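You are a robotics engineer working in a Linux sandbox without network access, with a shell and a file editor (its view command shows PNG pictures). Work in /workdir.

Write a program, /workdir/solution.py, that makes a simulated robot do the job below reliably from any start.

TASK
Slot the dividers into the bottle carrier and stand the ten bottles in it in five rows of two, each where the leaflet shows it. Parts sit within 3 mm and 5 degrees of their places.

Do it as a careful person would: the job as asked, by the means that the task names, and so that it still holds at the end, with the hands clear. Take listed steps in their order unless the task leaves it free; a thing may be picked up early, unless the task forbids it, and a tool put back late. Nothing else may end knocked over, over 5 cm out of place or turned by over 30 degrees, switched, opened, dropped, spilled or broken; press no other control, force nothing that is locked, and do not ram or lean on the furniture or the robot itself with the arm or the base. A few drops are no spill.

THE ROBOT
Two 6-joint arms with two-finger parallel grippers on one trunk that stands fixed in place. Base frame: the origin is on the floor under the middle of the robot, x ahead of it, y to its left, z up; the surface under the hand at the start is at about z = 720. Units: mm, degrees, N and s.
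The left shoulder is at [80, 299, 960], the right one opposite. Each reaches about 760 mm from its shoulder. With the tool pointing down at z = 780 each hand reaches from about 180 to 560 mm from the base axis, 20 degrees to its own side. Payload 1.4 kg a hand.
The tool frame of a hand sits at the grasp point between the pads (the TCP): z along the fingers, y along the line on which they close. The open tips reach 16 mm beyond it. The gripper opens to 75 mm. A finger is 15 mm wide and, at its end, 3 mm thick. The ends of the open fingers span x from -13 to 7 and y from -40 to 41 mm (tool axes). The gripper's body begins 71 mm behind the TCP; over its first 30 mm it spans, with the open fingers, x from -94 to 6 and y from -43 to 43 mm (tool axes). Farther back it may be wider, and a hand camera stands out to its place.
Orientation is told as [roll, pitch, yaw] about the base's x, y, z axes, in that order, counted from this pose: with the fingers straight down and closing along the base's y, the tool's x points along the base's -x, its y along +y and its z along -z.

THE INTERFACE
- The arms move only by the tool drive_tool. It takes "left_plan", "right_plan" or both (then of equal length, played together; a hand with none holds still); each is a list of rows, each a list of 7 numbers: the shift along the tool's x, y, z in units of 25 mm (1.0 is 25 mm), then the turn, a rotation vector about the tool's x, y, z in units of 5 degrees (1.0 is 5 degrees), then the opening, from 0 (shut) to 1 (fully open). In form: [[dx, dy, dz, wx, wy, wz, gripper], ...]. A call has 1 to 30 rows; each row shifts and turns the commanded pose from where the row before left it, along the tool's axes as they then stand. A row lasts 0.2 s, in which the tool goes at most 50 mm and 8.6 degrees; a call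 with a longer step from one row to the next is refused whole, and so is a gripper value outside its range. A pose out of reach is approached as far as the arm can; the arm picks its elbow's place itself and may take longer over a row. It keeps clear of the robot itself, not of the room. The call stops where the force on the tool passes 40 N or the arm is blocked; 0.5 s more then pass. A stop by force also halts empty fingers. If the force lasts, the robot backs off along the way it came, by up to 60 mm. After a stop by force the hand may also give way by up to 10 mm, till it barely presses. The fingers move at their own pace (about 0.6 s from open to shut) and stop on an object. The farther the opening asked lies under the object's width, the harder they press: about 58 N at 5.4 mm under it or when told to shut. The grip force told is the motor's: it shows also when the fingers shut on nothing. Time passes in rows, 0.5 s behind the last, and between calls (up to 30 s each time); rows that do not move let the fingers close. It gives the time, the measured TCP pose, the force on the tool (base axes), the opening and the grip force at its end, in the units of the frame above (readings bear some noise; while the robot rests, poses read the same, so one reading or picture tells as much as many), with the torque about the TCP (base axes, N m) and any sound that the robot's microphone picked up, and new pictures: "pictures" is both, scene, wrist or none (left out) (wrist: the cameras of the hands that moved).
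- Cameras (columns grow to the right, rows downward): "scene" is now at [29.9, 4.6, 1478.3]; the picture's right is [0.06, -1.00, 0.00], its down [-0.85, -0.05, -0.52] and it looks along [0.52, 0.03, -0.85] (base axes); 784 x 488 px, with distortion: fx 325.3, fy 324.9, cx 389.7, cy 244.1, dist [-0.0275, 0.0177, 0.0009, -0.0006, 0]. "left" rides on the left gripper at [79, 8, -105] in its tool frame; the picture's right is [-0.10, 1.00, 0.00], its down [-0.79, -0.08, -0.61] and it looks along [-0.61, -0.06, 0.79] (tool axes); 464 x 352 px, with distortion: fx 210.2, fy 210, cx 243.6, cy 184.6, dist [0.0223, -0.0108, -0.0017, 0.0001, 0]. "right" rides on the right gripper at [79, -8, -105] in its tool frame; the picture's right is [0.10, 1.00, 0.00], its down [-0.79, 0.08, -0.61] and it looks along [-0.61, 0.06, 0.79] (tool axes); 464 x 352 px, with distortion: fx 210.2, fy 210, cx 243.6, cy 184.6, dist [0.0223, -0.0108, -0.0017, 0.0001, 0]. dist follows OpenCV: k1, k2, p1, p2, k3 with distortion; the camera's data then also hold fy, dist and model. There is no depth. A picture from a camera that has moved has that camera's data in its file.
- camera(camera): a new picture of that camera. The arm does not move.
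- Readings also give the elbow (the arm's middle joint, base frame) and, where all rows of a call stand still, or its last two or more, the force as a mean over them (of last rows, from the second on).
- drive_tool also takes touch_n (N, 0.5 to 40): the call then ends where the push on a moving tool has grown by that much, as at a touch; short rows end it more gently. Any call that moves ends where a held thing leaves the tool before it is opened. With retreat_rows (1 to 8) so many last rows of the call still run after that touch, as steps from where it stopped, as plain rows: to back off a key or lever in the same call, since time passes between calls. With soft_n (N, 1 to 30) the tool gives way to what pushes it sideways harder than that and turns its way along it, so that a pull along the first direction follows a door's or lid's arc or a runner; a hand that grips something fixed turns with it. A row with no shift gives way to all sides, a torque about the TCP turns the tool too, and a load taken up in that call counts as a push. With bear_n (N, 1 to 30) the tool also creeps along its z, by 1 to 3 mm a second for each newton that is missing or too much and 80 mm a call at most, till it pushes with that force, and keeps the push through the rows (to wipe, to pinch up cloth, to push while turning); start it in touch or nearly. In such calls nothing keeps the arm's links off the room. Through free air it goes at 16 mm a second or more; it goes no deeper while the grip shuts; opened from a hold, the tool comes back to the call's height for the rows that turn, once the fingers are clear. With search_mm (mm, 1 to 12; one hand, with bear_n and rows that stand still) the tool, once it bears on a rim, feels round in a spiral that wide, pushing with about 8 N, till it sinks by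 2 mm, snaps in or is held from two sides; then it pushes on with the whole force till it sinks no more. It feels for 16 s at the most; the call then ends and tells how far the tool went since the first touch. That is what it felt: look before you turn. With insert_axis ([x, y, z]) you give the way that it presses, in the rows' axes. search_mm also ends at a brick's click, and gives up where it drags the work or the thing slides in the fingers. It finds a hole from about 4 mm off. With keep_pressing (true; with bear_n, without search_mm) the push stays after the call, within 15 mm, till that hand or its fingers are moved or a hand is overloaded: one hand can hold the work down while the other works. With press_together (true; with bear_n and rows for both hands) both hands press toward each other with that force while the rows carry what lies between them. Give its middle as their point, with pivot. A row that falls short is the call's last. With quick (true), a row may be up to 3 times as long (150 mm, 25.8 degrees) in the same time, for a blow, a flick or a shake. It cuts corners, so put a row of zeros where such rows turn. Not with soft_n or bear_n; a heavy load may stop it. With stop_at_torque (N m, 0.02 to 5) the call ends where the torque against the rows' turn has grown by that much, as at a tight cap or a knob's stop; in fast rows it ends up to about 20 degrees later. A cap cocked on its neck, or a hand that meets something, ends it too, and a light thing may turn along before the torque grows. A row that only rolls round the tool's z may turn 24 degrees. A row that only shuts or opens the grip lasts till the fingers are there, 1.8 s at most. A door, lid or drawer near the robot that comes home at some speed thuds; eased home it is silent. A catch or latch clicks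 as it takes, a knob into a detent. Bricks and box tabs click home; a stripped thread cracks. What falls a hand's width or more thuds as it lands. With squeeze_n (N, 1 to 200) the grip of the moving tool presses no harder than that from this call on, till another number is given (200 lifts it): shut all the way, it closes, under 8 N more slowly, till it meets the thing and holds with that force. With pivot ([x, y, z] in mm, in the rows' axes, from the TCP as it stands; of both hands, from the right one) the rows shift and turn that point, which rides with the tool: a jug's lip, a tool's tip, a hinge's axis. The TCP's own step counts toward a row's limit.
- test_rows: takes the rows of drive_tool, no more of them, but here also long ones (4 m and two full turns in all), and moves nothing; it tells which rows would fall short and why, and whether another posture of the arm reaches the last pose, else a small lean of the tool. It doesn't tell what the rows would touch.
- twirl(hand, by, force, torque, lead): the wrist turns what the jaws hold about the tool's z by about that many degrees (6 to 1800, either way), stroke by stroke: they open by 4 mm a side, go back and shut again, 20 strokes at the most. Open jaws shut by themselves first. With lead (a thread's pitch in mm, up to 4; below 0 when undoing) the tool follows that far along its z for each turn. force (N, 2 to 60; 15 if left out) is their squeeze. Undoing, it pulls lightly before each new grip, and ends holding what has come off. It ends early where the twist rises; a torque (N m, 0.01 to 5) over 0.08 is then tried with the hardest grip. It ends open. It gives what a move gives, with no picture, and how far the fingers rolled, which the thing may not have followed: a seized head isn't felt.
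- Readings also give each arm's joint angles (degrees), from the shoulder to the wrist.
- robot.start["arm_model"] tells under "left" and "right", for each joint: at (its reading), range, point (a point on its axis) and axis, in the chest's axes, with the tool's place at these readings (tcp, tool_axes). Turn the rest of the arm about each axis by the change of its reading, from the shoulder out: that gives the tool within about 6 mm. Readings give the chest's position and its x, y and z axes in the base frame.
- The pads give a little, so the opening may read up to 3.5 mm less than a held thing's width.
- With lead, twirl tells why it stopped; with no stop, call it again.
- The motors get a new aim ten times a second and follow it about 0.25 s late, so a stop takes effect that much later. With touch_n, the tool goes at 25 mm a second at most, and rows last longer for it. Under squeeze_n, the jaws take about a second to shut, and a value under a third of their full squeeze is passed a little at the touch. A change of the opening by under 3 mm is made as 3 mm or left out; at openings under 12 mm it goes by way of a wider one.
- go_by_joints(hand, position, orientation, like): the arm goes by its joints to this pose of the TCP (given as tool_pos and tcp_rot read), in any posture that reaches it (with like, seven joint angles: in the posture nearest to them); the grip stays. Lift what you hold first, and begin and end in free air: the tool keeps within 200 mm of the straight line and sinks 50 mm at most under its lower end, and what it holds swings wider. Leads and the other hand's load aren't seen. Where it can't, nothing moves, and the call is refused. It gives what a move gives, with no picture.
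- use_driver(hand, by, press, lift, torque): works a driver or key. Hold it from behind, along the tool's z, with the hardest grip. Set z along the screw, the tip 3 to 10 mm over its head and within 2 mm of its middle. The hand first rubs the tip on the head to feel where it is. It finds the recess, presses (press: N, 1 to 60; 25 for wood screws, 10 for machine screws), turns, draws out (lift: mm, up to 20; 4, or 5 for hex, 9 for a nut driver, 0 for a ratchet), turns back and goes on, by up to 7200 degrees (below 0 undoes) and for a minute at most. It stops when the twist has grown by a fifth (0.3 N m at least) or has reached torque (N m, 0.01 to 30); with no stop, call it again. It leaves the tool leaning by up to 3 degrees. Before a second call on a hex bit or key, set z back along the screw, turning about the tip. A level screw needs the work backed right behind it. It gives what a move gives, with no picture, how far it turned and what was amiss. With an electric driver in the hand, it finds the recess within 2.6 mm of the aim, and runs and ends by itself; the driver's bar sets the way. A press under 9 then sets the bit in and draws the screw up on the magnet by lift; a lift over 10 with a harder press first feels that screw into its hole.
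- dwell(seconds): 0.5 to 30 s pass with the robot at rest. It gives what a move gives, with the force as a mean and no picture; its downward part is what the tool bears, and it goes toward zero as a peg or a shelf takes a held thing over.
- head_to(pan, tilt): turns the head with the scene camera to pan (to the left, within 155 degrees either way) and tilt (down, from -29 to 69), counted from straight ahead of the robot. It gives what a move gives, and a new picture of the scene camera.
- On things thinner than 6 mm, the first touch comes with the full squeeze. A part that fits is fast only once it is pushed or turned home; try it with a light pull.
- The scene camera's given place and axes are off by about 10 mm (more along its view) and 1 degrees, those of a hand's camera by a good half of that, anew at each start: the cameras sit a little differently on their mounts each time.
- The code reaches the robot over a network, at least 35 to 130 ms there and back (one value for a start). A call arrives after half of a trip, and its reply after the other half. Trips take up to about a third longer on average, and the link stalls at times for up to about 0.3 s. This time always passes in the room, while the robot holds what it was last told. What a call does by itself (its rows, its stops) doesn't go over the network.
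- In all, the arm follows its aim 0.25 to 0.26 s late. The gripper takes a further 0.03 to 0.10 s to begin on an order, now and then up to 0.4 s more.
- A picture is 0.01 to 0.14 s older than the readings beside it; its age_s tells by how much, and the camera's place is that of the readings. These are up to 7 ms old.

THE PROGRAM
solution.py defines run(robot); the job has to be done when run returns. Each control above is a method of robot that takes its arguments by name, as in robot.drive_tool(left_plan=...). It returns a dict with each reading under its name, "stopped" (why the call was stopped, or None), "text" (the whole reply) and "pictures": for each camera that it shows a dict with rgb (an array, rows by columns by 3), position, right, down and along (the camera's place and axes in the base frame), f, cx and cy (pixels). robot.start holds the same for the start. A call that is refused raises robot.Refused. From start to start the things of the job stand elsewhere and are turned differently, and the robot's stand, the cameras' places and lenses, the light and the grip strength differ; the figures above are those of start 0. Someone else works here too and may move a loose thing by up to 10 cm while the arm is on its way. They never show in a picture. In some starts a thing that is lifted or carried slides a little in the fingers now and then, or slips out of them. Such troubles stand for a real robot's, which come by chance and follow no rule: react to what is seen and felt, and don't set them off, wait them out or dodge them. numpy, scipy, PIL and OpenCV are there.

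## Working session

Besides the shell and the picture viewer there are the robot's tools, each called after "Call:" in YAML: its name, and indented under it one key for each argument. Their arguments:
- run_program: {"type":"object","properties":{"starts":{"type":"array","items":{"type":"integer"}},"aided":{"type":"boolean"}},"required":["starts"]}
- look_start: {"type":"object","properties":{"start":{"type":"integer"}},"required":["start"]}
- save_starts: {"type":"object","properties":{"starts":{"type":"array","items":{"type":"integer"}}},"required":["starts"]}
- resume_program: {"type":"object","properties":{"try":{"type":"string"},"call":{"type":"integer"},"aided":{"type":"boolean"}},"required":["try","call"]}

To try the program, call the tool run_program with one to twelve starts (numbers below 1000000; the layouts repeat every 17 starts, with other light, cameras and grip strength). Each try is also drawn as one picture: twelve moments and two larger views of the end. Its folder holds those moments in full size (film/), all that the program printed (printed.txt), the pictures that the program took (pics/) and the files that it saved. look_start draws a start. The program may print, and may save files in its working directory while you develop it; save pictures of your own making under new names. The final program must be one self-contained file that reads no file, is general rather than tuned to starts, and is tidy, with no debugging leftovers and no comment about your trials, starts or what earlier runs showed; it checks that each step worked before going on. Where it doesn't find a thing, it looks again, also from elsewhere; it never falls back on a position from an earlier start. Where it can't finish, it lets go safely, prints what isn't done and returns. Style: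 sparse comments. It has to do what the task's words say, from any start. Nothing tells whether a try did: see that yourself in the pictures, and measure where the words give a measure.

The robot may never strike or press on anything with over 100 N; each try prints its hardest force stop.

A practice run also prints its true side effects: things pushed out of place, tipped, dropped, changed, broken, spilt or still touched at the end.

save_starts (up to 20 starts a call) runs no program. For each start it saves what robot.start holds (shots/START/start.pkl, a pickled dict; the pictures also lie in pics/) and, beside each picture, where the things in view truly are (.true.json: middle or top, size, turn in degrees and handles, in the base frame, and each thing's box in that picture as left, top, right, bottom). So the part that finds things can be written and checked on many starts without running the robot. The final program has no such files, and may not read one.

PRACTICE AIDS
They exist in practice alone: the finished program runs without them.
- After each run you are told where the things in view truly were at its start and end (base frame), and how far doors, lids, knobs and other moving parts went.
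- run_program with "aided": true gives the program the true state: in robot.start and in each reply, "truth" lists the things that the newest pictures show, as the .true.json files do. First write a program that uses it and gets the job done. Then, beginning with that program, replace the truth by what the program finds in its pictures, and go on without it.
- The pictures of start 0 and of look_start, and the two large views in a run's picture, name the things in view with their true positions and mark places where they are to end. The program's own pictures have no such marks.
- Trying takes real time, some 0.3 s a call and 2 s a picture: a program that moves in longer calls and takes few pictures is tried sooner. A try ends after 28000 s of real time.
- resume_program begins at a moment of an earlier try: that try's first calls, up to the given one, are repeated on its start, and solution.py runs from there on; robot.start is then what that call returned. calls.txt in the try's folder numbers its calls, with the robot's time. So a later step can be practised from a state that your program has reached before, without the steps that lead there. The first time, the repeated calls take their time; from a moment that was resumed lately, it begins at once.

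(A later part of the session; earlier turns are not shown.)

```bash
cd /workdir; cat build.sh; wc -l src/*; cat src/a_geo.py src/b_models.py src/c_vision.py
```

```text
#!/bin/bash
cd /workdir
if [ "$1" = final ]; then cat src/[a-y]_*.py | grep -v '#dbg$' > solution.py; else cat src/*.py > solution.py; fi
python -c "import ast;ast.parse(open('/workdir/solution.py').read())" && wc -l solution.py
n=$(ls runs | tail -1 | cut -c1-3); cp solution.py dev/prog/$(printf %03d $((10#$n+1))).py
   111 src/a_geo.py
   201 src/b_models.py
   421 src/c_vision.py
   185 src/d_arm.py
   189 src/e_move.py
   202 src/f_watch.py
   155 src/g_plan.py
   249 src/h_hand.py
   208 src/i_job.py
    81 src/z_dbg.py
  2002 total
"""Slots the dividers into the bottle carrier and stands the ten bottles in it as the leaflet shows.

One Kalman filter holds the cameras' mounts, the arms' joint errors and the pose of every thing.
It is fed by matching the things' model edges in the pictures. Units: mm, degrees, N.
"""
from collections import Counter, namedtuple
from contextlib import suppress
from functools import cache, cached_property
from itertools import product

import cv2
import numpy as np
from scipy.linalg import block_diag
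from scipy.spatial import ConvexHull
from scipy.spatial.transform import Rotation

TABLE = 720.0
DEG = np.pi / 180
UP = np.array([0.0, 0.0, 1.0])
norm = np.linalg.norm


# ---------------------------------------------------------------- geometry

def turn(vector):
    vector = np.asarray(vector, float)
    return Rotation.from_rotvec(vector.reshape(-1, 3) * DEG).as_matrix().reshape(vector.shape + (3,))


def turn_of(R):
    return Rotation.from_matrix(R.reshape(-1, 3, 3)).as_rotvec().reshape(R.shape[:-1]) / DEG


def pose(R=np.eye(3), p=(0, 0, 0)):
    p = np.asarray(p, float)
    T = np.zeros(np.broadcast_shapes(R.shape[:-2], p.shape[:-1]) + (4, 4))
    T[..., :3, :3], T[..., :3, 3], T[..., 3, 3] = R, p, 1
    return T


def shift(x=0.0, y=0.0, z=0.0):
    return pose(p=(x, y, z))


def spin(yaw):
    return pose(turn(np.multiply.outer(yaw, UP)))


def tool(p, yaw=0.0, tilt=0.0):
    """Tool pose whose fingers lean from straight down toward the heading yaw."""
    return pose(turn([0, 0, yaw]) @ turn([0, 180 - tilt, 0]), p)


def inv(T):
    return np.linalg.inv(T)


def apply(T, points):
    return np.asarray(points, float) @ np.swapaxes(T[..., :3, :3], -1, -2) + (
        T[:3, 3] if T.ndim == 2 else T[..., None, :3, 3])


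def unit(v):
    return v / np.maximum(norm(v, axis=-1, keepdims=True), 1e-9)


def upright(T):
    return T[2, 2] > np.cos(8 * DEG)


def twists(axes, points):
    """Columns of (speed at the origin, spin) for one degree about each axis through its point."""
    return np.hstack([np.cross(points, axes), axes]).T * DEG


def box(x, y, z):
    return np.array(list(product(x, y, z)), float)


def prism(radius, z0, z1, x=0.0):
    a = np.arange(12) * 30 * DEG
    return np.array([(x + 1.02 * radius * np.cos(t), 1.02 * radius * np.sin(t), z) for z in (z0, z1) for t in a])


def solids_of(hulls):
    """Convex solids as rows of 14 planes; a plane is negative on its inner side."""
    return np.array([np.resize(np.unique(ConvexHull(h).equations.round(5), axis=0), (14, 4)) for h in hulls])


def skin_of(hulls, step):
    """Points spread along the edges of convex solids."""
    points = []
    for h in hulls:
        pairs = {tuple(sorted(p)) for s in ConvexHull(h).simplices for p in (s[:2], s[1:], s[::2])}
        points += [np.linspace(h[i], h[j], int(norm(h[i] - h[j]) / step) + 2) for i, j in sorted(pairs)]
    points = np.vstack(hulls + points)
    return points[np.unique((points / (0.7 * step)).round(), axis=0, return_index=True)[1]]


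def heights(solids, points):
    flat = solids.reshape(-1, 4).astype(np.float32)
    return (flat[:, :3] @ points.T.astype(np.float32) + flat[:, 3:]).reshape(len(solids), 14, len(points))


def hidden(solids, eye, points, grow):
    """Which points lie behind one of the solids, grown by that much, as seen from the eye."""
    a, b = heights(solids, points) - grow, heights(solids, eye[None]) - grow
    t = a / np.where(a == b, 1e-9, a - b)
    enter = np.where(a > 0, np.where(b > 0, 2, t), 0).max(1)
    leave = np.where((a <= 0) & (b > 0), t, 1).min(1)
    return (enter < leave).any(0)


# ---------------------------------------------------------------- shapes

# Outlines of the left hand's shut fingers as its camera sees them: finger, start, end.
FINGER_EDGES = np.array([
    (-1, 6.02, -2.21, 12.78, 6.11, -6.91, -13.61), (-1, 6.54, -6.59, -13.27, 6.35, -23.74, -53.66),
    (-1, 6.13, -23.97, -53.61, 4.58, -25.31, -61.58), (-1, 0.62, -24.46, -61.11, -45.72, -24.76, -60.82),
    (-1, -58.16, -2.81, -42.8, -10.19, 0.33, 10.54), (-1, -9.28, -0.31, 13.47, -0.47, -0.15, 16.38),
    (1, 5.95, 6.96, -14.25, 6.03, 2.19, 11.8), (1, 5.93, 22.22, -49.63, 6.39, 7.03, -14.37),
    (1, 3.49, 23.92, -70.18, 3.44, 23.98, -55.5), (1, -40.31, 24.92, -67.6, -1.45, 24.8, -67.75),
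    (1, -8.55, -1.02, 10.35, -51.39, 1.7, -36.75), (1, 6.04, -11.97, -63.13, 6.11, -32.77, -63.2),
    (1, 0.65, -0.61, 15.28, -8.08, -0.74, 10.96)])
FINGER_TIP = np.vstack([box((0,), (0, 2.5), (16.3,)), box((6, -10), (0, 2.6), (13,)), box((6, -33), (0, 7), (-14,))])
FINGER_ROOT = np.vstack([box((6, -33), (0, 7), (-14,)), box((6, -70), (0, 24.5), (-53, -68))])
HAND_BODY = [box((-94, 6), (-50, 50), (-62, -88)), prism(32, -88, -200, -44)]
HAND_CAMERA = [box((-15, 80), (-12, 12), (-114, -136)), box((77, 112), (-25, 25), (-106, -142))]
HAND_BALLS = np.array([(-44, 0, -190), (-44, 0, -135), (-44, 0, -75), (-20, 0, -25), (0, 0, 0), (45, 0, -125), (95, 0, -124)])
BALL_RADII = np.array([40, 45, 68, 52, 42, 25, 35] + [70, 80, 80, 70, 50, 45, 45])
LINK = solids_of([prism(45, -30, 290)])


def hand_hulls(width):
    fingers = [(part + (0, width / 2, 0)) * (1, s, 1) for s in (-1, 1) for part in (FINGER_TIP, FINGER_ROOT)]
    return fingers + HAND_BODY + HAND_CAMERA


class Shape:
    """Edges are rows of: start, end, direction of the brighter side."""
    round = False
    spins = (0, 180)
    width, weight = 5.0, 0.35

    def __init__(self, hulls, edges=(), colour=None, paint=(), grips=()):
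        self.solids, self.skin = solids_of(hulls), skin_of(hulls, 22)
        self.height = self.skin[:, 2].max()
        self.middle = UP * self.height / 2
        self.lines = np.array([list(e) + [(0, 0, 0)] * (5 - len(e)) for e in edges], float)
        self.colour, self.paint, self.grips = colour, np.array(paint, float), np.array(grips)
        self.all_grips = self.grips

    def edges(self, eye):
        """An edge that comes with its two faces' normals counts only where it is an outline."""
        facing = ((eye - self.lines[:, :1]) * self.lines[:, 3:]).sum(2)
        return self.lines[facing.prod(1) <= 0, :3]

    def hides(self, eye, points):
        return hidden(self.solids, eye, points, -0.3)

    def painted(self, eye):
        return self.paint[~self.hides(eye, self.paint)]


class Bottle(Shape):
    round = True
    spins = range(0, 360, 10)

    def __init__(self, profile, seams, neck, weight, colour):
        self.profile = np.array([(0, 0)] + profile + [(0, profile[-1][1] + 0.01)], float)
        self.seams, self.weight = np.array(seams, float).reshape(-1, 3), weight
        r, z = self.profile.T
        self.radius, self.width = r.max(), 2 * self.radius_at(neck + 8)
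        self.shoulder = z[r > self.radius - 3].max()
        hulls = [prism(self.radius, 0, min(self.shoulder + 3, z[-1]))]
        if z[-1] > self.shoulder + 3:
            hulls.append(prism(r[z > self.shoulder + 2].max(), self.shoulder, z[-1]))
        hands = [tool((-3, 0, 0), 0, tilt) for tilt in range(-84, 85, 7)]
        grips = [shift(z=neck - apply(T, FINGER_TIP)[:, 2].min()) @ T for T in hands]
        waist = [tool(UP * 65, 0, s * tilt) @ shift(z=3) for s in (-1, 1) for tilt in range(50, 141, 10)]
        super().__init__(hulls, colour=colour, grips=grips[4:-2])
        self.all_grips = np.array(grips + waist)

    def radius_at(self, z):
        return np.interp(z, self.profile[:, 1], self.profile[:, 0])

    def edges(self, eye):
        def ring(rz, a):
            return np.stack([rz[:, 0] * np.cos(a), rz[:, 0] * np.sin(a), rz[:, 1]], 1)

        p, far, toward = self.profile, norm(eye[:2]) + 1e-6, np.arctan2(eye[1], eye[0])
        dr, dz = np.diff(p, axis=0).T
        limit = (p[:-1, 0] + dr / np.maximum(dz, 1e-6) * (eye[2] - p[:-1, 1])) / far
        side = np.flatnonzero(abs(limit) < 1)
        half = np.arccos(limit[side])
        lines = [(ring(p[side], toward + s * half), ring(p[side + 1], toward + s * half)) for s in (-1, 1)]
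        a = np.arange(48) * 7.5 * DEG
        seen = np.cos(a) > limit[:, None]
        rim = (seen[:-1] != seen[1:]) & (dr[:-1] * dz[1:] > dz[:-1] * dr[1:])[:, None]
        i, k = np.nonzero(rim)
        lines.append([ring(p[i + 1], toward + a[k] + s * 3.75 * DEG) for s in (-1, 1)])
        lines = [np.stack([u, v, 0 * u], 1) for u, v in lines]
        for seam in self.seams:
            face = min(np.searchsorted(p[:, 1], seam[1]), len(seen)) - 1
            shown = seen[face] & (np.cos(a) > 0.45) & (seen[-1] | (seam[1] < self.height - 3))
            angles = toward + a[seen[-1] if seam[1] >= self.height else shown]
            u, v = (ring(np.tile(seam, (len(angles), 1)), angles + s * 3.75 * DEG) for s in (-1, 1))
            lines.append(np.stack([u, v, 0 * u + seam[2] * UP], 1))
        return np.vstack(lines)

    def silhouettes(self, middles, axes, eye):
        """For many poses at once: a rough closed outline, and points within it."""
        z, a = np.linspace(3, self.height - 1, 13), np.arange(30, 180, 30) * DEG
        r = self.radius_at(z)
        top, foot = (np.c_[s * r[i] * np.cos(a), -s * r[i] * np.sin(a), z[i] + 0 * a] for i, s in ((-1, 1), (0, -1)))
        side = np.c_[r, 0 * z, z]
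        outline = np.vstack([side, top, side[::-1] * (-1, 1, 1), foot, side[:1]])
        within = box((-14, 0, 14), (0,), np.linspace(8, self.shoulder - 6, 6))
        across = unit(np.cross(axes, middles - eye))
        away = np.cross(across, axes) * np.sign((axes * (middles - eye)).sum(1, keepdims=True))
        return [middles[:, None] + (p - self.middle) @ np.stack([across, away, axes], 1) for p in (outline, within)]

    def hides(self, eye, points):
        ray = points[:, None] + unit(eye - points)[:, None] * np.arange(3, 150, 4.0)[:, None]
        return (norm(ray[..., :2], axis=2) < self.radius_at(ray[..., 2]) - 0.3).any(1)

    def painted(self, eye):
        a, z = np.meshgrid(np.arctan2(eye[1], eye[0]) + np.linspace(-0.8, 0.8, 4), np.linspace(15, self.shoulder - 6, 8))
        r = self.radius_at(z)
        return np.stack([r * np.cos(a), r * np.sin(a), z], 2).reshape(-1, 3)


def tint(red, blue, brightness, gloss=0.0):
    """Mean and spread of the logarithms of red over green, blue over green and brightness."""
    return (red, blue, brightness), (0.055 + gloss + 0.1 * abs(red), 0.055 + gloss + 0.15 * abs(blue), 0.33)


FLOOR, WALL, HANDLE = 10.0, 69.0, 101.1
GROOVES = (91.5, 30.5, -30.5, -91.5)
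ANY = (0, 0, 0)


def carrier_shape():
    """x points away from the labelled wall, y along the carrier."""
    edges = [((-70.2, -21, 15.7), (-70.2, 21, 15.7), UP), ((-70.2, -21, 62), (-70.2, 21, 62), -UP)]
    hulls = [box((-69.4, 69.4), (-160, 160), (-8, FLOOR)), box((-3.5, 3.5), (-159, 159), (2, 38.7))]
    stops = (153,) + GROOVES + (-153,)
    for s in (-1, 1):
        x, y = np.array([s, 0, 0]), np.array([0, s, 0])
        hulls += [box((60.2 * s, 69.6 * s), (-160, 160), (2, WALL)), box((-69.6, 69.6), (150.3 * s, 159.7 * s), (2, 61)),
                  box((-69.6, 69.6), (151.8 * s, 158.5 * s), (85.5, HANDLE))]
        edges += [((69.9 * s, -147, 68.7), (69.9 * s, 147, 68.7), -x), ((3.5 * s, -147, 38.7), (3.5 * s, 147, 38.7), -x),
                  ((69.4 * s, -157, 2.2), (69.4 * s, 157, 2.2)), ((-67, 160.5 * s, 2.2), (67, 160.5 * s, 2.2)),
                  ((-70.2, 23.1 * s, 17), (-70.2, 23.1 * s, 60), -y)]
        edges += [((60.2 * s, a - 8, 69.2), (60.2 * s, b + 8, 69.2), x) for a, b in zip(stops, stops[1:])]
        for t in (-1, 1):
            face, bar = (155 + 4.7 * t) * s, (155.15 + 3.35 * t) * s
            hulls.append(box((42.3 * t, 69.6 * t), (150.3 * s, 159.7 * s), (2, 85.5)))
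            edges += [((-65, bar, HANDLE), (65, bar, HANDLE), ANY, t * y, UP),
                      ((-40, bar, 85.5), (40, bar, 85.5), ANY, t * y, -UP), ((-40, face, 61), (40, face, 61)),
                      ((-42.3, face, 63), (-42.3, face, 80)), ((42.3, face, 63), (42.3, face, 80)),
                      ((69.6 * t, 160 * s, 3), (69.6 * t, 160 * s, 81), ANY, (t, 0, 0), y),
                      ((69.6 * t, 150.2 * s, 72), (69.6 * t, 150.2 * s, 83), ANY, (t, 0, 0), -y)]
            edges += [((60 * s, g + 3.3 * t, 14), (60 * s, g + 3.3 * t, 60), (0, t, 0)) for g in GROOVES]
    return Shape(hulls, edges, tint(0.28, -0.4, 0), box((-65, 65), (-122, -61, 0, 61, 122), (WALL,)))


def divider_shape():
    """x points along the divider, whose origin is the middle of its foot."""
    edges = []
    for s in (-1, 1):
        y = 2.4 * s
        edges += [((-57, y, 71), (57, y, 71), (0, -s, 0)), ((62 * s, -1, 70.9), (62 * s, 1, 70.9), ANY, (s, 0, 0), UP)]
        for t in (-1, 1):
            edges += [((63.3 * t, y, 8), (63.3 * t, y, 66), ANY, (t, 0, 0), (0, s, 0)), ((10 * t, y, -0.8), (56 * t, y, -0.8)),
                      ((5 * t, y, 6), (5 * t, y, 28), ANY, (-t, 0, 0), (0, s, 0))]
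    paint = np.vstack([box((-48, -24, 0, 24, 48), (-2.4, 2.4), (42, 60)), box((-48, -24, 0, 24, 48), (0,), (71,))])
    grips = [tool((x, 0, 61), 0, tilt) for x in (0, -20, -40) for tilt in range(0, 71, 5)]
    return Shape([box((-63.3, 63.3), (-2.4, 2.4), (0, 71))], edges, tint(0.22, -0.38, -0.1), paint, grips)


CARRIER, DIVIDER = carrier_shape(), divider_shape()

# A bottle: profile as (radius, height), seams as (radius, height, brighter side), how low to grip, weight, colour.
WAISTED = ([(24, 0), (24.6, 3.6), (24.5, 27.3), (21.4, 57.4), (22.7, 72), (24.9, 95.2), (24, 102.7), (16, 123.6),
            (19.4, 124.2), (19.3, 146.8), (18.5, 148.1)], [(18.6, 147.9, 0)], 124, 1.8)
FLASK = ([(22.8, 0), (23.3, 2.9), (23.4, 150.4), (22.5, 151.4)], [(23.4, 125.4, 1), (23.6, 123.5, -1), (19.8, 151.8, 0)],
         126, 2.65)
BOTTLES = {
    "black": Bottle([(22.5, 0), (25.3, 1.9), (25.6, 41.2), (24.6, 48), (24.4, 66.4), (25.5, 72.5), (25.9, 92.9),
                     (24.9, 100.8), (15.6, 115.4), (18.9, 117.1), (18.8, 136.5), (11.9, 137.6), (11.9, 153.1),
                     (10.9, 154.1)], [], 116, 1.8, tint(0.06, -0.13, -1.22, 0.04)),
    "pink": Bottle([(22.2, 0), (26, 2.9), (26, 93.5), (24.6, 96.3), (24.3, 117.9), (23.2, 119.3), (19, 119.6),
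                    (16.9, 126.7), (11, 132.4), (3.5, 135)], [], 99, 0.85, tint(0.28, -0.06, 0)),
    "green": Bottle(*WAISTED, tint(-0.44, -0.93, -0.45, 0.03)),
    "blue": Bottle([(23, 0), (24.8, 2.8), (25, 95.1), (24.5, 99.1), (24.3, 115.5), (22.8, 117.1), (13, 117.3),
                    (12.8, 129.4), (9.6, 134.8), (3.2, 138.1)], [], 97, 1.8, tint(-0.22, 0.24, -0.25)),
< truncated lines 315-461 >
...n(A.T), dtype="f"), ((w * m[keep]) @ A)[..., None])[..., 0]
    return A @ z[0]


class Frame:
    """An uncertain pose relative to a parent; its errors are mm and degrees in its own axes."""

    def __init__(self, belief, local, parent=None):
        self.belief, self.local, self.parent = belief, local, parent
        self.slot = belief.add(self, 6)

    @property
    def pose(self):
        return self.parent.pose @ self.local if self.parent else self.local

    @property
    def at(self):
        return self.pose[:3, 3]

    def correct(self, error):
        self.local = self.local @ pose(turn(error[3:]), error[:3])

    def motion(self):
        M = self.parent.motion() if self.parent else np.zeros((6, len(self.belief.cov)))
        R = self.pose[:3, :3]
        M[:, self.slot] = np.hstack([np.vstack([R, 0 * R]), twists(R.T, self.at)])
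        return M

    def loosen(self, spread, axes=None, anew=False):
        """Adds doubt, given along the frame's own axes or those of another pose."""
        R = np.eye(3) if axes is None else self.pose[:3, :3].T @ axes[:3, :3]
        self.belief.loosen(self.slot, np.kron(np.eye(2), R) * spread, anew)

    def put(self, T, parent, spread, axes=np.eye(4)):
        self.parent, self.local = parent, inv(parent.pose) @ T if parent else T
        self.loosen(spread, axes, anew=True)


class Thing(Frame):
    def __init__(self, belief, name, shape):
        super().__init__(belief, np.eye(4))
        self.name, self.shape, self.known, self.sure = name, shape, False, True
        self.cap_evidence = None

    def motion(self):
        M = super().motion()
        if self.shape.round:
            M[:, self.slot.stop - 1] = 0
        return M

    @property
    def middle(self):
        return apply(self.pose, self.shape.middle)

    def solids(self):
        return self.shape.solids @ inv(self.pose)


class Belief:
    """The Kalman filter over all frames."""

    def __init__(self):
        self.frames, self.cov, self.things, self.arms = [], np.zeros((0, 0)), [], []

    def add(self, frame, size):
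        self.frames.append(frame)
        self.cov = np.pad(self.cov, (0, size))
        return slice(len(self.cov) - size, len(self.cov))

    def loosen(self, slot, root, anew=False):
        if anew:
            self.cov[slot] = self.cov[:, slot] = 0
        self.cov[slot, slot] += root @ root.T

    def save(self):
        return [f.local for f in self.frames], self.cov.copy()

    def restore(self, saved, error=None):
        self.cov = saved[1].copy()
        for frame, local in zip(self.frames, saved[0]):
            frame.local = local
            if error is not None:
                frame.correct(error[frame.slot])

    def screens(self, thing, view, riders=True):
        """Solids that may hide the thing in that view; riders are the things that stand in it."""
        others = [t for t in self.things if t.known and t is not thing and (riders or t.parent is not thing)]
        return np.vstack([t.solids() for t in others] +
                         [a.solids()[:6 if a.camera is view.camera else None] for a in self.arms])

    def outline(self, shape, T, view, screens, step=4):
        """The edge points in sight. Shading makes a round thing look thicker or thinner: that is its swell."""
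        eye = apply(inv(T), view.camera.at)
        local, tangents, bright = view.spread(shape.edges(eye), eye, step)
        points = apply(T, local)
        ok = view.inside(view.project(points))
        ok[ok] = ~shape.hides(eye, local[ok]) & ~hidden(screens, view.camera.at, points[ok], 2)
        swell = SWELL * shape.round * unit(local * (1, 1, 0))
        return points[ok], *(v[ok] @ T[:3, :3].T for v in (tangents, bright, swell))

    def match(self, pairs, trace, fresh=False, trust=1.0):
        """Iterated update from the edges that trace(frame, view) expects. Gives their number and the share found."""
        saved, error = self.save(), np.zeros(len(self.cov))
        for attempt in range(4):
            parts = [(frame, view, *trace(frame, view)) for frame, view in pairs]
            parts = [p for p in parts if len(p[2]) >= 6]
            if not parts:
                self.restore(saved)
                return 0, 0.0
            J = np.vstack([d[:, :6] @ (frame.motion() - view.camera.motion()) for frame, view, _, _, _, d in parts])
            weight = np.concatenate([np.full(len(p[2]), min(0.5, 40 / len(p[2]))) for p in parts])
            used = np.flatnonzero(abs(J).max(0) > 1e-9)
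            values, vectors = np.linalg.eigh(self.cov[np.ix_(used, used)])
            A = J[:, used] @ vectors * np.sqrt(abs(values))
            A = A @ np.linalg.eigh(A.T @ A)[1][:, -14:]
            doubt = 0 if attempt else float(np.percentile(norm(A, axis=1), 80))
            doubt *= doubt > 1
            found = [view.candidates(uv, n, sign, int(min(4 + 2.5 * doubt, 50))) for _, view, uv, n, sign, _ in parts]
            offsets, strengths = (np.vstack(c) for c in zip(*found))
            moved = best_match(A, offsets, strengths, weight, doubt)
            m, w, _ = assign(moved, offsets, strengths, 0.7)
            if fresh and not attempt:
                pairs[0][0].loosen((60, 60, 0, 0, 0, 20), np.eye(4))
                saved = self.save()
            swells = block_diag(*(p[5][:, 6:] for p in parts))
            JW, SW = (M.T * (trust * w * weight / 0.5 ** 2) for M in (J, swells))
            JW -= JW @ swells @ np.linalg.solve(np.eye(len(parts)) + SW @ swells, SW)
            cov = np.linalg.solve(np.eye(len(error)) + self.cov @ (JW @ J), self.cov)
            error = cov @ (JW @ (m + J @ error))
            self.restore(saved, error)
            if abs(moved).max() < 1.5:
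                break
        self.cov = (cov + cov.T) / 2
        return len(w), float(np.average(w, weights=weight))

    def tracer(self, pairs, step=4):
        screens = {pair: self.screens(*pair) for pair in pairs}
        return lambda thing, view: view.trace(*self.outline(thing.shape, thing.pose, view, screens[thing, view], step))

    def locate(self, view):
        """Roughly places a hand's camera by all things at once. Tells whether the view can be trusted."""
        pairs = [(t, view) for t in self.things if t.known and t.parent not in self.arms]
        trace, saved, arm = self.tracer(pairs, 6), self.save(), view.camera.parent
        for doubt, need in ((0, 0.55), (1.2, 0.62)):
            arm.doubt(doubt)
            count, share = self.match(pairs, trace, trust=0.1)
            log('    locate', arm.name, doubt, count, share) if share < 0.62 or doubt else 0 #dbg
            if count >= 40 and share >= need or arm.calibrated and count >= 20 and share >= 0.7:
                arm.calibrated = True
                return True
            self.restore(saved)
        return arm.calibrated

    def colour_share(self, thing, views):
        likeness = []
        for view in views:
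            points = apply(thing.pose, thing.shape.painted(apply(inv(thing.pose), view.camera.at)))
            uv = view.project(points)
            ok = view.inside(uv) & ~hidden(self.screens(thing, view), view.camera.at, points, 2)
            likeness += list(view.likeness(uv[ok], thing.shape.colour))
        return np.mean(likeness) if len(likeness) > 3 else 0.7

    def seam_share(self, thing, views):
        """How clearly the seam of a bottle's cap shows where it is expected."""
        found = [0] * 4
        for view in views:
            edges = self.outline(thing.shape, thing.pose, view, self.screens(thing, view), 3)
            seam = edges[2].any(1)
            if seam.any():
                uv, normals, polarity, _ = view.trace(*(e[seam] for e in edges))
                found += list(assign(np.zeros(len(uv)), *view.candidates(uv, normals, polarity, 4), 1)[1])
        return np.mean(found)

    def fit(self, thing, views, fresh=False):
        """Updates the thing if the pictures show it about where it is believed to be.

        Gives the quality of the match, or None if too little of the thing is in sight."""
        saved, pairs = self.save(), [(thing, view) for view in views]
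        count, share = self.match(pairs, self.tracer(pairs), fresh)
        colour = 1 if thing.parent in self.arms else (0.3 if fresh else 0.45) + self.colour_share(thing, views)
        quality = share * min(colour, 1) if count >= 15 else None
        if (quality or 0) < SEEN:
            self.restore(saved)
        return quality

    def scan(self, thing, views, stances, centre, reach):
        """The best poses of the thing, in one of the stances, within reach (in x and y) of the centre."""
        shape, screens, found = thing.shape, [self.screens(thing, v, riders=False) for v in views], []
        grid = box(np.arange(-38, 40, 4), np.arange(-38, 40, 4), (0,))
        tiles = box(*(c + 80 * (np.arange(n) - (n - 1) / 2) for c, n in zip(centre, np.ceil(np.divide(reach, 40)))), (0,))
        for tile, stance in product(tiles, stances):
            T, paint = pose(p=tile) @ stance, []
            for view, screen in zip(views, screens):
                if view.inside(view.project(T[:3, 3] + box((-60, 60), (-60, 60), (0, 80)))).any():
                    points = apply(T, shape.painted(apply(inv(T), view.camera.at)))
                    points = points[view.inside(view.project(points)) & ~hidden(screen, view.camera.at, points, 0)]
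                    paint.append(view.likeness(view.project(grid[:, None] + points), shape.colour))
            paint = np.hstack(paint + [np.zeros((len(grid), 1))]).mean(1)
            moves, paint = grid[paint > 0.5], paint[paint > 0.5]
            if not len(moves):
                continue
            edges = [np.zeros((len(moves), 6))]
            for view, screen in zip(views, screens):
                points, tangents, bright, _ = self.outline(shape, T, view, screen, 10 if shape is CARRIER else 5)
                normals = view.trace(points, tangents, bright)[1]
                edges.append(view.edge_maps[(sector_of(*normals.T), *view.pixels(view.project(moves[:, None] + points)))])
            score = np.hstack(edges).mean(1) * np.minimum(1, 0.2 + paint)
            while score.max() > 0.3:
                found.append((score.max(), pose(p=moves[score.argmax()]) @ T))
                score[norm(moves - moves[score.argmax()], axis=1) < 25] = 0
        best = []
        for _, T in sorted(found, key=lambda f: -f[0]):
            if len(best) < 50 and all(norm(T[:3, 3] - other[:3, 3]) > 14 for other in best):
                best.append(T)
        return best

    def hunt(self, thing, views, centre, reach):
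        """The best poses of a bottle that lies or leans in any way, found by a random search."""
        shape, rng, cell = thing.shape, np.random.default_rng(0), 14
        ranges = [np.arange(c - r - 70, c + r + 70, cell) for c, r in zip(centre, reach)] + [TABLE + cell * np.arange(1, 12)]
        grid, size = box(*ranges), [len(r) for r in ranges]
        shown = [~np.hstack([hidden(self.screens(thing, v), v.camera.at, part, 0) for part in np.array_split(grid, 20)])
                 & v.inside(v.project(grid)) for v in views]

        def cells(points):
            return np.ravel_multi_index(((points - grid[0]) / cell).round().astype(int).T, size, mode="clip").T

        def rest(axes):
            return TABLE + shape.radius * norm(axes[:, :2], axis=1) + shape.middle[2] * abs(axes[:, 2])

        def score(middles, axes):
            total = -0.03 * np.maximum(rest(axes) - 5 - middles[:, 2], 0) - (axes[:, 2] > np.cos(10 * DEG))
            for view, seen in zip(views, shown):
                outline, within = shape.silhouettes(middles, axes, view.camera.at)
                uv = view.project(outline)
                du, dv = np.diff(uv, axis=1).T
                edges = view.edge_maps[(sector_of(dv.T, -du.T), *view.pixels((uv[:, 1:] + uv[:, :-1]) / 2))]
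                total += (seen[cells(outline[:, 1:])] * (edges - 0.2)).mean(1)
                total += 0.6 * (seen[cells(within)] * (view.likeness(view.project(within), shape.colour) - 0.55)).mean(1)
            return total

        odds = np.exp(4 * sum(seen * (v.likeness(v.project(grid), shape.colour) - 0.5) for v, seen in zip(views, shown)))
        odds = np.maximum(odds - 1, 1e-9)
        flat = np.arange(16000) % 2
        middles = rng.choice(grid, len(flat), p=odds / odds.sum()) + rng.uniform(-7, 7, (len(flat), 3))
        axes = unit(rng.normal(size=middles.shape) * (1 - np.outer(flat, UP)))
        middles[:, 2] = np.where(flat, rest(axes) + 2, np.maximum(middles[:, 2], rest(axes)))
        scores = score(middles, axes)
        for count, step in zip(np.geomspace(400, 40, 16).astype(int), np.geomspace(9, 1.5, 16)):
            keep = np.argsort(-scores)[:count]
            moves = step * rng.normal(size=(2, 12, count, 3)) * np.linspace(0, 1.2, 12)[:, None, None]
            middles = (middles[keep] + moves[0]).reshape(-1, 3)
            axes = unit(axes[keep] * np.where(np.arange(12) == 1, -1, 1)[:, None, None] + moves[1] / 60).reshape(-1, 3)
            scores = score(middles, axes)
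            best = scores.reshape(12, count).argmax(0) * count + np.arange(count)
            middles, axes, scores = middles[best], axes[best], scores[best]
        found = []
        for i in np.argsort(-scores):
            if scores[i] > 0.1 and all(norm(middles[i] - middles[j]) + 60 * norm(axes[i] - axes[j]) > 15 for j in found):
                found.append(i)
        return [pose(turn(180 * unit(axes[i] + UP)), middles[i] - shape.middle[2] * axes[i]) for i in found[:8]]

    def choose(self, thing, views, poses, spread, need=0.5, parent=None):
        """Fits the thing from each of the poses and keeps the best match, if that is good enough."""
        saved, before, best = self.save(), thing.parent, (need, None)
        for T in poses:
            thing.put(T, parent, spread)
            quality = self.fit(thing, views, fresh=parent is None) or 0
            if quality > best[0] and not self.overlaps(thing):
                best = quality, self.save()
            self.restore(saved)
        if best[1] is None:
            thing.parent = before
            return 0
        self.restore(best[1])
        thing.known = True
        return best[0]

    def taken(self, thing, T):
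        """Whether another thing of the same shape is known to be at about that pose."""
        twins = [t for t in self.things if t.known and t is not thing and t.shape is thing.shape]
        return any((abs(apply(inv(t.pose), T[:3, 3])) < (115, 18, 60)).all() for t in twins)

    def overlaps(self, thing):
        points = apply(thing.pose, thing.shape.skin)
        for other in self.things:
            if other.known and other is not thing:
                if norm(other.middle - thing.middle) < 20 or heights(other.solids(), points).max(1).min() < -5.5:
                    return True
        return self.taken(thing, thing.pose)
```

```bash
cd /workdir; cat src/d_arm.py src/e_move.py
```

```text
# ---------------------------------------------------------------- arms

class Chain:
    """Kinematics of one arm; all methods take batches."""

    def __init__(self, model, chest):
        self.used = np.flatnonzero(norm(model["axis"], axis=1) > 0.5)
        self.zero, self.range = (np.array(model[k], float)[self.used] for k in ("at", "range"))
        self.points = apply(chest, model["point"])[self.used]
        self.axes = unit(np.array(model["axis"])[self.used]) @ chest[:3, :3].T
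        self.tool = chest @ pose(turn(turn_of(np.array(model["tool_axes"]).T)), model["tcp"])
        self.cross = np.cross(np.eye(3), self.axes[:, None])

    def forward(self, q):
        """Tool pose, and the axis and a point of each joint."""
        a = ((q - self.zero) * DEG)[..., None, None]
        R = np.eye(3) + np.sin(a) * self.cross + (1 - np.cos(a)) * (self.cross @ self.cross)
        T = pose(R, self.points - (R @ self.points[..., None])[..., 0])
        for j in range(1, 6):
            T[..., j, :, :] = T[..., j - 1, :, :] @ T[..., j, :, :]
        axes, points = ((T[..., :3, :3] @ v[..., None])[..., 0] for v in (self.axes, self.points))
        return T[..., 5, :, :] @ self.tool, axes, points + T[..., :3, 3]

    def jacobian(self, q, point=None):
        """Tool pose, and the mm and degrees by which a degree of each joint moves a point on the tool."""
        T, axes, points = self.forward(q)
        lever = (T[..., None, :3, 3] if point is None else point) - points
        return T, np.swapaxes(np.concatenate([np.cross(axes, lever) * DEG, axes], -1), -1, -2)

    def inverse(self, goal, q=(0, 20, 80, 40, 90, 0)):
        """Joint angles, and whether they meet the goal."""
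        q = np.zeros(goal.shape[:-2] + (6,)) + q
        scale = np.array([1, 1, 1, 4, 4, 4])
        for _ in range(25):
            T, J = self.jacobian(q)
            e = scale * np.concatenate([goal[..., :3, 3] - T[..., :3, 3],
                                        turn_of(goal[..., :3, :3] @ np.swapaxes(T[..., :3, :3], -1, -2))], -1)
            if abs(e).max() < 0.01:
                break
            Jt = np.swapaxes(J, -1, -2) * scale
            step = np.linalg.solve(Jt @ np.swapaxes(Jt, -1, -2) + 0.02 * np.eye(6), Jt @ e[..., None])[..., 0]
            step /= np.maximum(1, abs(step).max(-1, keepdims=True) / 20)
            q = np.clip(q + step, np.maximum(self.range[:, 0], (-999, -999, 15, -999, 0, -999)), self.range[:, 1])
        return q, norm(e, axis=-1) < 0.5


OPEN, HAND_WEIGHT = 75.0, 10.0
STIFFNESS = np.array([14, 13.2, 13.2, 1.72, 1.72, 1.72])
FRICTION = np.array([0.53, 0.37, 0.73, 0.93, 0.88, 0.96])
DRAG = np.array([0, 0.31, 0.12, 0.4, 0.5, 0])
DROOP = np.array([0, 0.06, 0.03, 0.2, 0.3, 0])
PLAY = np.array([0.25, 0.1, 0.12, 0.15, 0.2, 0.2])
COARSENESS = np.array([0.15, 0.3, 0.4, 0.15, 0.12, 0.12])
MOST_BIAS = np.array([0.6, 0.6, 1.0, 0.6, 0.6, 0.6])


class Arm:
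    """An arm as a frame. Its true joint angles are the readings plus an offset, a sag and some play."""

    def __init__(self, belief, name, start):
        self.belief, self.name, self.side = belief, name, 1 if name == "left" else -1
        self.chain = Chain(start["arm_model"][name], shift(*start["chest position"]))
        self.slot, self.local = belief.add(self, 18), np.zeros((3, 6))
        self.local[1, 3] = 0.6
        belief.loosen(self.slot, np.diag(np.r_[1.2, 1.8, 1.8, 1.8, 1.5, 1.5, 0, 0.1, 0.1, 0.3, 0.3, 0.3, PLAY]))
        self.q, self.held, self.planned_grip = self.chain.zero, None, None
        self.read(start)
        self.camera = Frame(belief, inv(self.chain.forward(self.q)[0]) @ camera_pose(start["pictures"][name]), self)
        self.camera.loosen((6, 6, 7, 0.55, 0.55, 0.55))
        self.command, self.command_known, self.opening = self.q, False, OPEN
        self.friction, self.bias, self.calibrated = FRICTION.copy(), np.zeros(6), False

    def read(self, reply):
        R = Rotation.from_euler("xyz", reply[self.name + "_tcp_rot"], degrees=True).as_matrix() @ np.diag([-1, 1, -1])
        joints = np.array(reply[self.name + "_joint angles"])[self.chain.used]
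        before, self.q = self.q, self.chain.inverse(pose(R, reply[self.name + "_tool_pos"]), joints)[0]
        self.width = reply[self.name + "_gripper_width"]
        self.cache = None
        moved = abs(self.q - before).max()
        if moved > 0.05:
            self.local = self.local * [[1], [1], [0]]
            self.belief.loosen(slice(self.slot.stop - 6, self.slot.stop), np.diag(PLAY), anew=True)
            self.doubt(0.012 * np.sqrt(moved))

    def doubt(self, degrees):
        self.belief.loosen(slice(self.slot.start, self.slot.start + 6), degrees * np.eye(6))

    def load(self):
        return apply(self.held.local, self.held.shape.middle) if self.held else np.zeros(3)

    def moments(self, q):
        """About each joint: the lever of the hand's weight, and the moment of the load. Lengths in 100 mm."""
        T, axes, points = self.chain.forward(q)
        hand, load = (-np.cross(axes, apply(T, [p]) - points)[..., 2] / 100 for p in ((-35, 0, -100), self.load()))
        return hand, load * (self.held.shape.weight if self.held else 0)

    def levers(self, q):
        hand, load = self.moments(q)
        return hand + load / HAND_WEIGHT

    def slack(self, q):
        """True joint angles less the readings."""
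        return self.local[0] + self.local[1] * self.levers(q) + self.local[2]

    def lead(self, way, q=None):
        """How far the command has to run ahead of each joint to move it that way, or to keep it still."""
        hand, load = self.moments(self.q if q is None else q)
        load = load / STIFFNESS
        return way * (self.friction + DRAG * abs(hand) + 0.08 * abs(load)) + self.bias - DROOP * hand - load

    def solve(self, goal):
        """True joint angles for tool poses, and by how many degrees they keep within reach."""
        q, met = self.chain.inverse(goal)
        read = q - self.slack(q)
        low, high = (self.chain.range + (5, -5)).T
        low[2] = 32
        x, _, z = np.moveaxis(apply(self.chain.forward(read)[0], HAND_BALLS), -1, 0)
        off_trunk = x - BALL_RADII[:len(HAND_BALLS)] - np.interp(z, (950, 1070), (150, 110))
        return q, np.where(met, np.concatenate([read - low, high - read, off_trunk / 2], -1).min(-1), -99)

    def state(self):
        if self.cache is None or self.cache[0] is not self.local:
            q = self.q + self.slack(self.q)
            self.cache = self.local, (q, *self.chain.forward(q), self.levers(self.q))
        return self.cache[1]

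    @property
    def joints(self):
        return self.state()[0]

    @property
    def pose(self):
        return self.state()[1]

    def correct(self, error):
        self.local = self.local + error.reshape(3, 6)

    def motion(self):
        _, _, axes, points, levers = self.state()
        M, J = np.zeros((6, len(self.belief.cov))), twists(axes, points)
        M[:, self.slot] = np.hstack([J, J * levers, J])
        return M

    def solids(self, q=None):
        T, axes, points = self.state()[1:4] if q is None else self.chain.forward(q)
        parts = [hand_solids(round(self.width)) @ inv(T)]
        for j in (1, 2):
            z = unit(points[j + 1] - points[j])
            parts.append(LINK @ inv(pose(np.array([axes[j], np.cross(z, axes[j]), z]).T, points[j])))
        return np.vstack(parts)

    def balls(self, q):
        """Centres of balls that cover hand and arm, where the robot itself takes them to be."""
        T, _, points = self.chain.forward(q - self.slack(q))
        forearm = np.linspace(points[..., 2, :], points[..., 3, :], 5, axis=-2)
        return np.concatenate([apply(T, HAND_BALLS), points[..., None, 1:3, :].mean(-2), forearm, points[..., 4:5, :]], -2)

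    def trace_fingers(self, view):
        lines = (FINGER_EDGES[:, 1:].reshape(-1, 2, 3) + FINGER_EDGES[:, :1, None] * (0, self.width / 2, 0)) * (1, self.side, 1)
        lines = np.array([[0.9, 0.1], [0.1, 0.9], [0, 0]]) @ lines
        points, tangents, bright = view.spread(lines, self.camera.local[:3, 3], 3)
        uv, normals, _, motion = view.trace(apply(self.pose, points), tangents @ self.pose[:3, :3].T, bright)
        return uv, normals, np.full(len(uv), -self.side), motion


def gap(a, b):
    """The room between two arms' balls; the robot refuses to bring it under about 10 mm."""
    return (norm(a[..., None, :] - b[..., None, :, :], axis=-1) - BALL_RADII[:, None] - BALL_RADII).min((-1, -2))


@cache
def hand_solids(width):
    return solids_of(hand_hulls(width))


@cache
def hand_skin(width):
    hulls = hand_hulls(width)
    return np.vstack([skin_of(hulls[:4], 11), skin_of(hulls[4:6], 35), skin_of(hulls[6:], 18)])


def camera_pose(picture):
    return pose(turn(turn_of(np.array([picture[k] for k in ("right", "down", "along")]).T)), picture["position"])


# ---------------------------------------------------------------- moving

class Trouble(Exception):
    """A step did not go as planned."""
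    tries = 1


class Impasse(Trouble):
    """A step cannot be begun as things stand, so it is worth fewer repeats."""
    tries = 3


class Mover:
    """Drives the arms along clear paths, allowing for the friction of their joints."""

    def __init__(self, robot):
        self.robot, self.reply, self.belief = robot, robot.start, Belief()
        self.arms = self.belief.arms = [Arm(self.belief, name, robot.start) for name in ("left", "right")]
        self.things, self.shyness = self.belief.things, 0
        self.brink = np.zeros((0, 3))

    def other(self, arm):
        return self.arms[arm is self.arms[0]]

    def note(self, reply):
        self.reply = reply
        for arm in self.arms:
            arm.read(reply)

    def drive(self, arm, commands):
        """Sends joint commands as rows of tool steps."""
        steps = [arm.command]
        for q in commands:
            a, b = arm.chain.forward(np.array([steps[-1], q]))[0]
            steps += list(np.linspace(steps[-1], q, int(distance(a, b) / 47) + 2)[1:])
        poses = arm.chain.forward(np.array(steps))[0]
        moves = inv(poses[:-1]) @ poses[1:]
        rows = np.c_[moves[:, :3, 3] / 25, turn_of(moves[:, :3, :3]) / 5, np.full(len(moves), arm.opening / OPEN)]
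        arm.command = steps[-1]
        for i in range(0, len(rows), 30):
            self.note(self.robot.drive_tool(**{arm.name + "_plan": rows[i:i + 30].tolist()}))
            if problem := self.reply["stopped"] or "out of reach" * ("out of reach" in self.reply["text"]):
                self.shyness = min(self.shyness + 15 * ("other arm" in self.reply["text"]), 60)
                self.take_over(arm)
                raise Trouble(problem)

    def take_over(self, arm):
        """At the start and after a stop the commanded pose is unknown, so it is set to where the arm stands."""
        position, orientation, joints = (self.reply[arm.name + key] for key in ("_tool_pos", "_tcp_rot", "_joint angles"))
        arm.command, arm.command_known = arm.q, False
        with suppress(self.robot.Refused):
            self.note(self.robot.go_by_joints(hand=arm.name, position=position, orientation=orientation, like=joints))
            arm.command_known = True

    def relax(self, arm):
        self.drive(arm, [arm.q + arm.lead(0)])

    def grip(self, arm, opening):
        arm.opening = min(opening, OPEN)
        self.drive(arm, [arm.command])

    def follow(self, arm, legs, learn=True):
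        """Runs through legs, each given as true joint angles along it and a pace in mm a row."""
        path = [arm.joints]
        for knots, pace in legs:
            knots = np.vstack([path[-1], knots])
            poses = arm.chain.forward(knots)[0]
            along = np.r_[0, np.cumsum(distance(poses[:-1], poses[1:]) + 1e-6)]
            t = np.linspace(0, 1, int(along[-1] / pace) + 3)[1:]
            at = along[-1] * (t - 0.6 * np.sin(2 * np.pi * t) / (2 * np.pi))
            path += list(np.array([np.interp(at, along, k) for k in knots.T]).T)
        path = np.array(path) - arm.slack(np.array(path))
        way, turned, commands = np.zeros(6), path[0], []
        for i in range(1, len(path)):
            ahead = path[min(i + 1, len(path) - 1)]
            way = np.where(abs(ahead - turned) > 0.15, np.sign(ahead - turned), way)
            turned = np.clip(turned, ahead - 0.15, ahead + 0.15)
            commands.append(path[i] + arm.lead(way, path[i]))
        self.drive(arm, commands + [commands[-1], path[-1] + arm.lead(0, path[-1])])
        short = (path[-1] - arm.q) * way
        log('   follow', arm.name, len(commands), arm.held and arm.held.name, 'short', short, 'way', way.astype(int), 'err', (arm.chain.forward(arm.q)[0] - arm.chain.forward(path[-1])[0])[:3, 3]) #dbg
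        if learn:
            short = 0.08 * np.clip(short, -0.6, 0.6) * (abs(path[-1] - path[max(len(path) - 7, 0)]) > 0.8)
            arm.friction = np.clip(arm.friction + short, FRICTION - 0.4, FRICTION + 0.8)
            arm.bias = np.clip(arm.bias + short * way, -MOST_BIAS, MOST_BIAS)

    def glide(self, arm, goal, pace=8, learn=True):
        """Moves the tool straight to a pose."""
        start = arm.pose
        t = np.linspace(0, 1, 7)[1:, None]
        q, reach = arm.solve(pose(start[:3, :3] @ turn(t * turn_of(start[:3, :3].T @ goal[:3, :3])),
                                  start[:3, 3] + t * (goal - start)[:3, 3]))
        if reach.max() < -4:
            raise Trouble("out of reach")
        self.follow(arm, [(q[reach >= -4], pace)], learn)

    def obstacles(self, arm, ignore=()):
        return np.vstack([t.solids() for t in self.things if t.known and t is not arm.held and t not in ignore] +
                         [np.zeros((0, 14, 4))])

    def clearance(self, poses, skin, solids, floor=TABLE + 12):
        """Least distance from the solids and from the table of a skin at each pose."""
        points = apply(poses.reshape(-1, 4, 4), skin)
        gaps = []
        for part in np.array_split(points, len(points) // 10 + 1):
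            flat = part.reshape(-1, 3)
            bounds = box(*zip(flat.min(0), flat.max(0)))
            near = solids[heights(solids, bounds).min(2).max(1) < 60]
            gap = heights(near, flat).max(1).min(0, initial=60)
            gaps.append(np.minimum(gap, flat[:, 2] - floor).reshape(len(part), -1).min(1))
        return np.concatenate(gaps).reshape(poses.shape[:-2])

    def risk(self, points):
        """By how much points lie nearer to the table's edge than is safe for a thing that may fall."""
        return (points[..., :2] @ self.brink[:, :2].T + self.brink[:, 2] + 130).max(-1, initial=0)

    def travel(self, arm, goal, opening=0):
        """Moves the tool to a pose by way of two points chosen to keep it clear and its load over the table."""
        end, reach = arm.solve(goal)
        if reach < -4:
            raise Trouble("out of reach")
        arm.opening = opening
        skin, load = hand_skin(round(max(arm.width, opening))), arm.load()
        if arm.held:
            skin = np.vstack([skin, apply(arm.held.local, arm.held.shape.skin)])
        other = self.other(arm)
        solids, balls = np.vstack([self.obstacles(arm), other.solids()]), other.balls(other.joints)

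        def clearances(q):
            poses = arm.chain.forward(q)[0]
            return poses, np.minimum(self.clearance(poses, skin, solids), gap(arm.balls(q), balls) + 10 - self.shyness)

        def cost(a, b):
            count = int(distance(*arm.chain.forward(np.array([a, b]))[0]) / 20) + 2
            poses, free = clearances(np.linspace(a, b, count))
            wanted = np.minimum((room - 3 + 0.15 * distance(poses[:, None], ends)).min(1), 35)
            lack = max(0, (wanted - free).max())
            track = apply(poses, [load])[:, 0, :2]
            risk = self.risk((track[1:] + track[:-1]) / 2) * bool(arm.held)
            DBG['lack'] = round(lack), round(risk.max()) #dbg
            return 40 * lack + 0.3 * lack ** 3 + norm(np.diff(track, axis=0), axis=1) @ (risk / 35) ** 2

        def ways_out(T, q):
            back = unit((arm.chain.points[0] - T[:3, 3]) * (1, 1, 0))
            offsets = box((0, 70, 150) + (-70,) * int(T[0, 3] < 480), (0, -70, 70), (0, 50, 110, 170, 240))[1:]
            vias, reach = arm.solve(pose(p=offsets @ np.array([back, np.cross(UP, back), UP])) @ T)
            vias = np.vstack([q, vias[reach > 0]])
            poses = arm.chain.forward(vias)[0]
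            return vias, poses, distance(poses, T) + [cost(q, via) for via in vias] + 40 * (np.arange(len(vias)) > 0)

        ends, room = clearances(np.array([arm.joints, end]))
        (outs, out_poses, out_costs), (ins, in_poses, in_costs) = ways_out(arm.pose, arm.joints), ways_out(goal, end)
        least = out_costs[:, None] + in_costs + distance(out_poses[:, None], in_poses)
        best = np.inf, 0, 0
        for i, j in zip(*np.unravel_index(np.argsort(least, None)[:400], least.shape)):
            if least[i, j] < best[0]:
                best = min(best, (least[i, j] + cost(outs[i], ins[j]), i, j))
        _, i, j = best
        log('  travel', arm.name, 'room', room, 'via', out_poses[i][:3, 3], in_poses[j][:3, 3], goal[:3, 3], 'lack', [(cost(*ab), DBG['lack'])[1] for ab in ((arm.joints, outs[i]), (outs[i], ins[j]), (ins[j], end))]) #dbg
        self.follow(arm, [(outs[i], 22)] * bool(i) + [(np.linspace(outs[i], ins[j], 8), 29)] + [(end, 20)] * bool(j))
        if not arm.command_known:
            self.take_over(arm)

    def nudge(self, arm, jacobian, error, urge):
        """A small correction by those joints that can make it most surely. Gives the urge for the next one."""
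        best = np.inf, None
        for chosen in list(product((0, 1), repeat=6))[1:]:
            A = jacobian * chosen
            step = np.linalg.solve(A.T @ A + 0.03 * np.eye(6), A.T @ error)
            cost = ((A @ step - error) ** 2).sum() + ((A * COARSENESS) ** 2).sum() + 0.03 * (step @ step + sum(chosen))
            if cost < best[0]:
                best = cost, step
        step, before = best[1], arm.q
        way = np.sign(step.round(2))
        urge = urge * (urge * way >= 0)
        self.drive(arm, [before + step + arm.lead(k * (way + urge * abs(way))) for k in (1.2, 0.9, 0.9, 0)])
        log('    nudge', step, 'got', arm.q - before, 'urge', urge, 'bias', arm.bias) #dbg
        moved = arm.q - before
        creep = np.clip(moved, -0.6, 0.6) * (way == 0) * (abs(moved) > 0.12)
        arm.bias = np.clip(arm.bias - creep * (0, 0.2, 0.5, 0.2, 0, 0), -MOST_BIAS, MOST_BIAS)
        return urge + 0.25 * way * (moved * way < 0.4 * abs(step))


def distance(a, b):
    """The longer of the shift and the turn between poses, a degree counting as much as in a row's limit."""
    angle = np.arccos(np.clip(((a[..., :3, :3] * b[..., :3, :3]).sum((-1, -2)) - 1) / 2, -1, 1)) / DEG
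    return np.maximum(norm(a[..., :3, 3] - b[..., :3, 3], axis=-1), 5.8 * angle)
```

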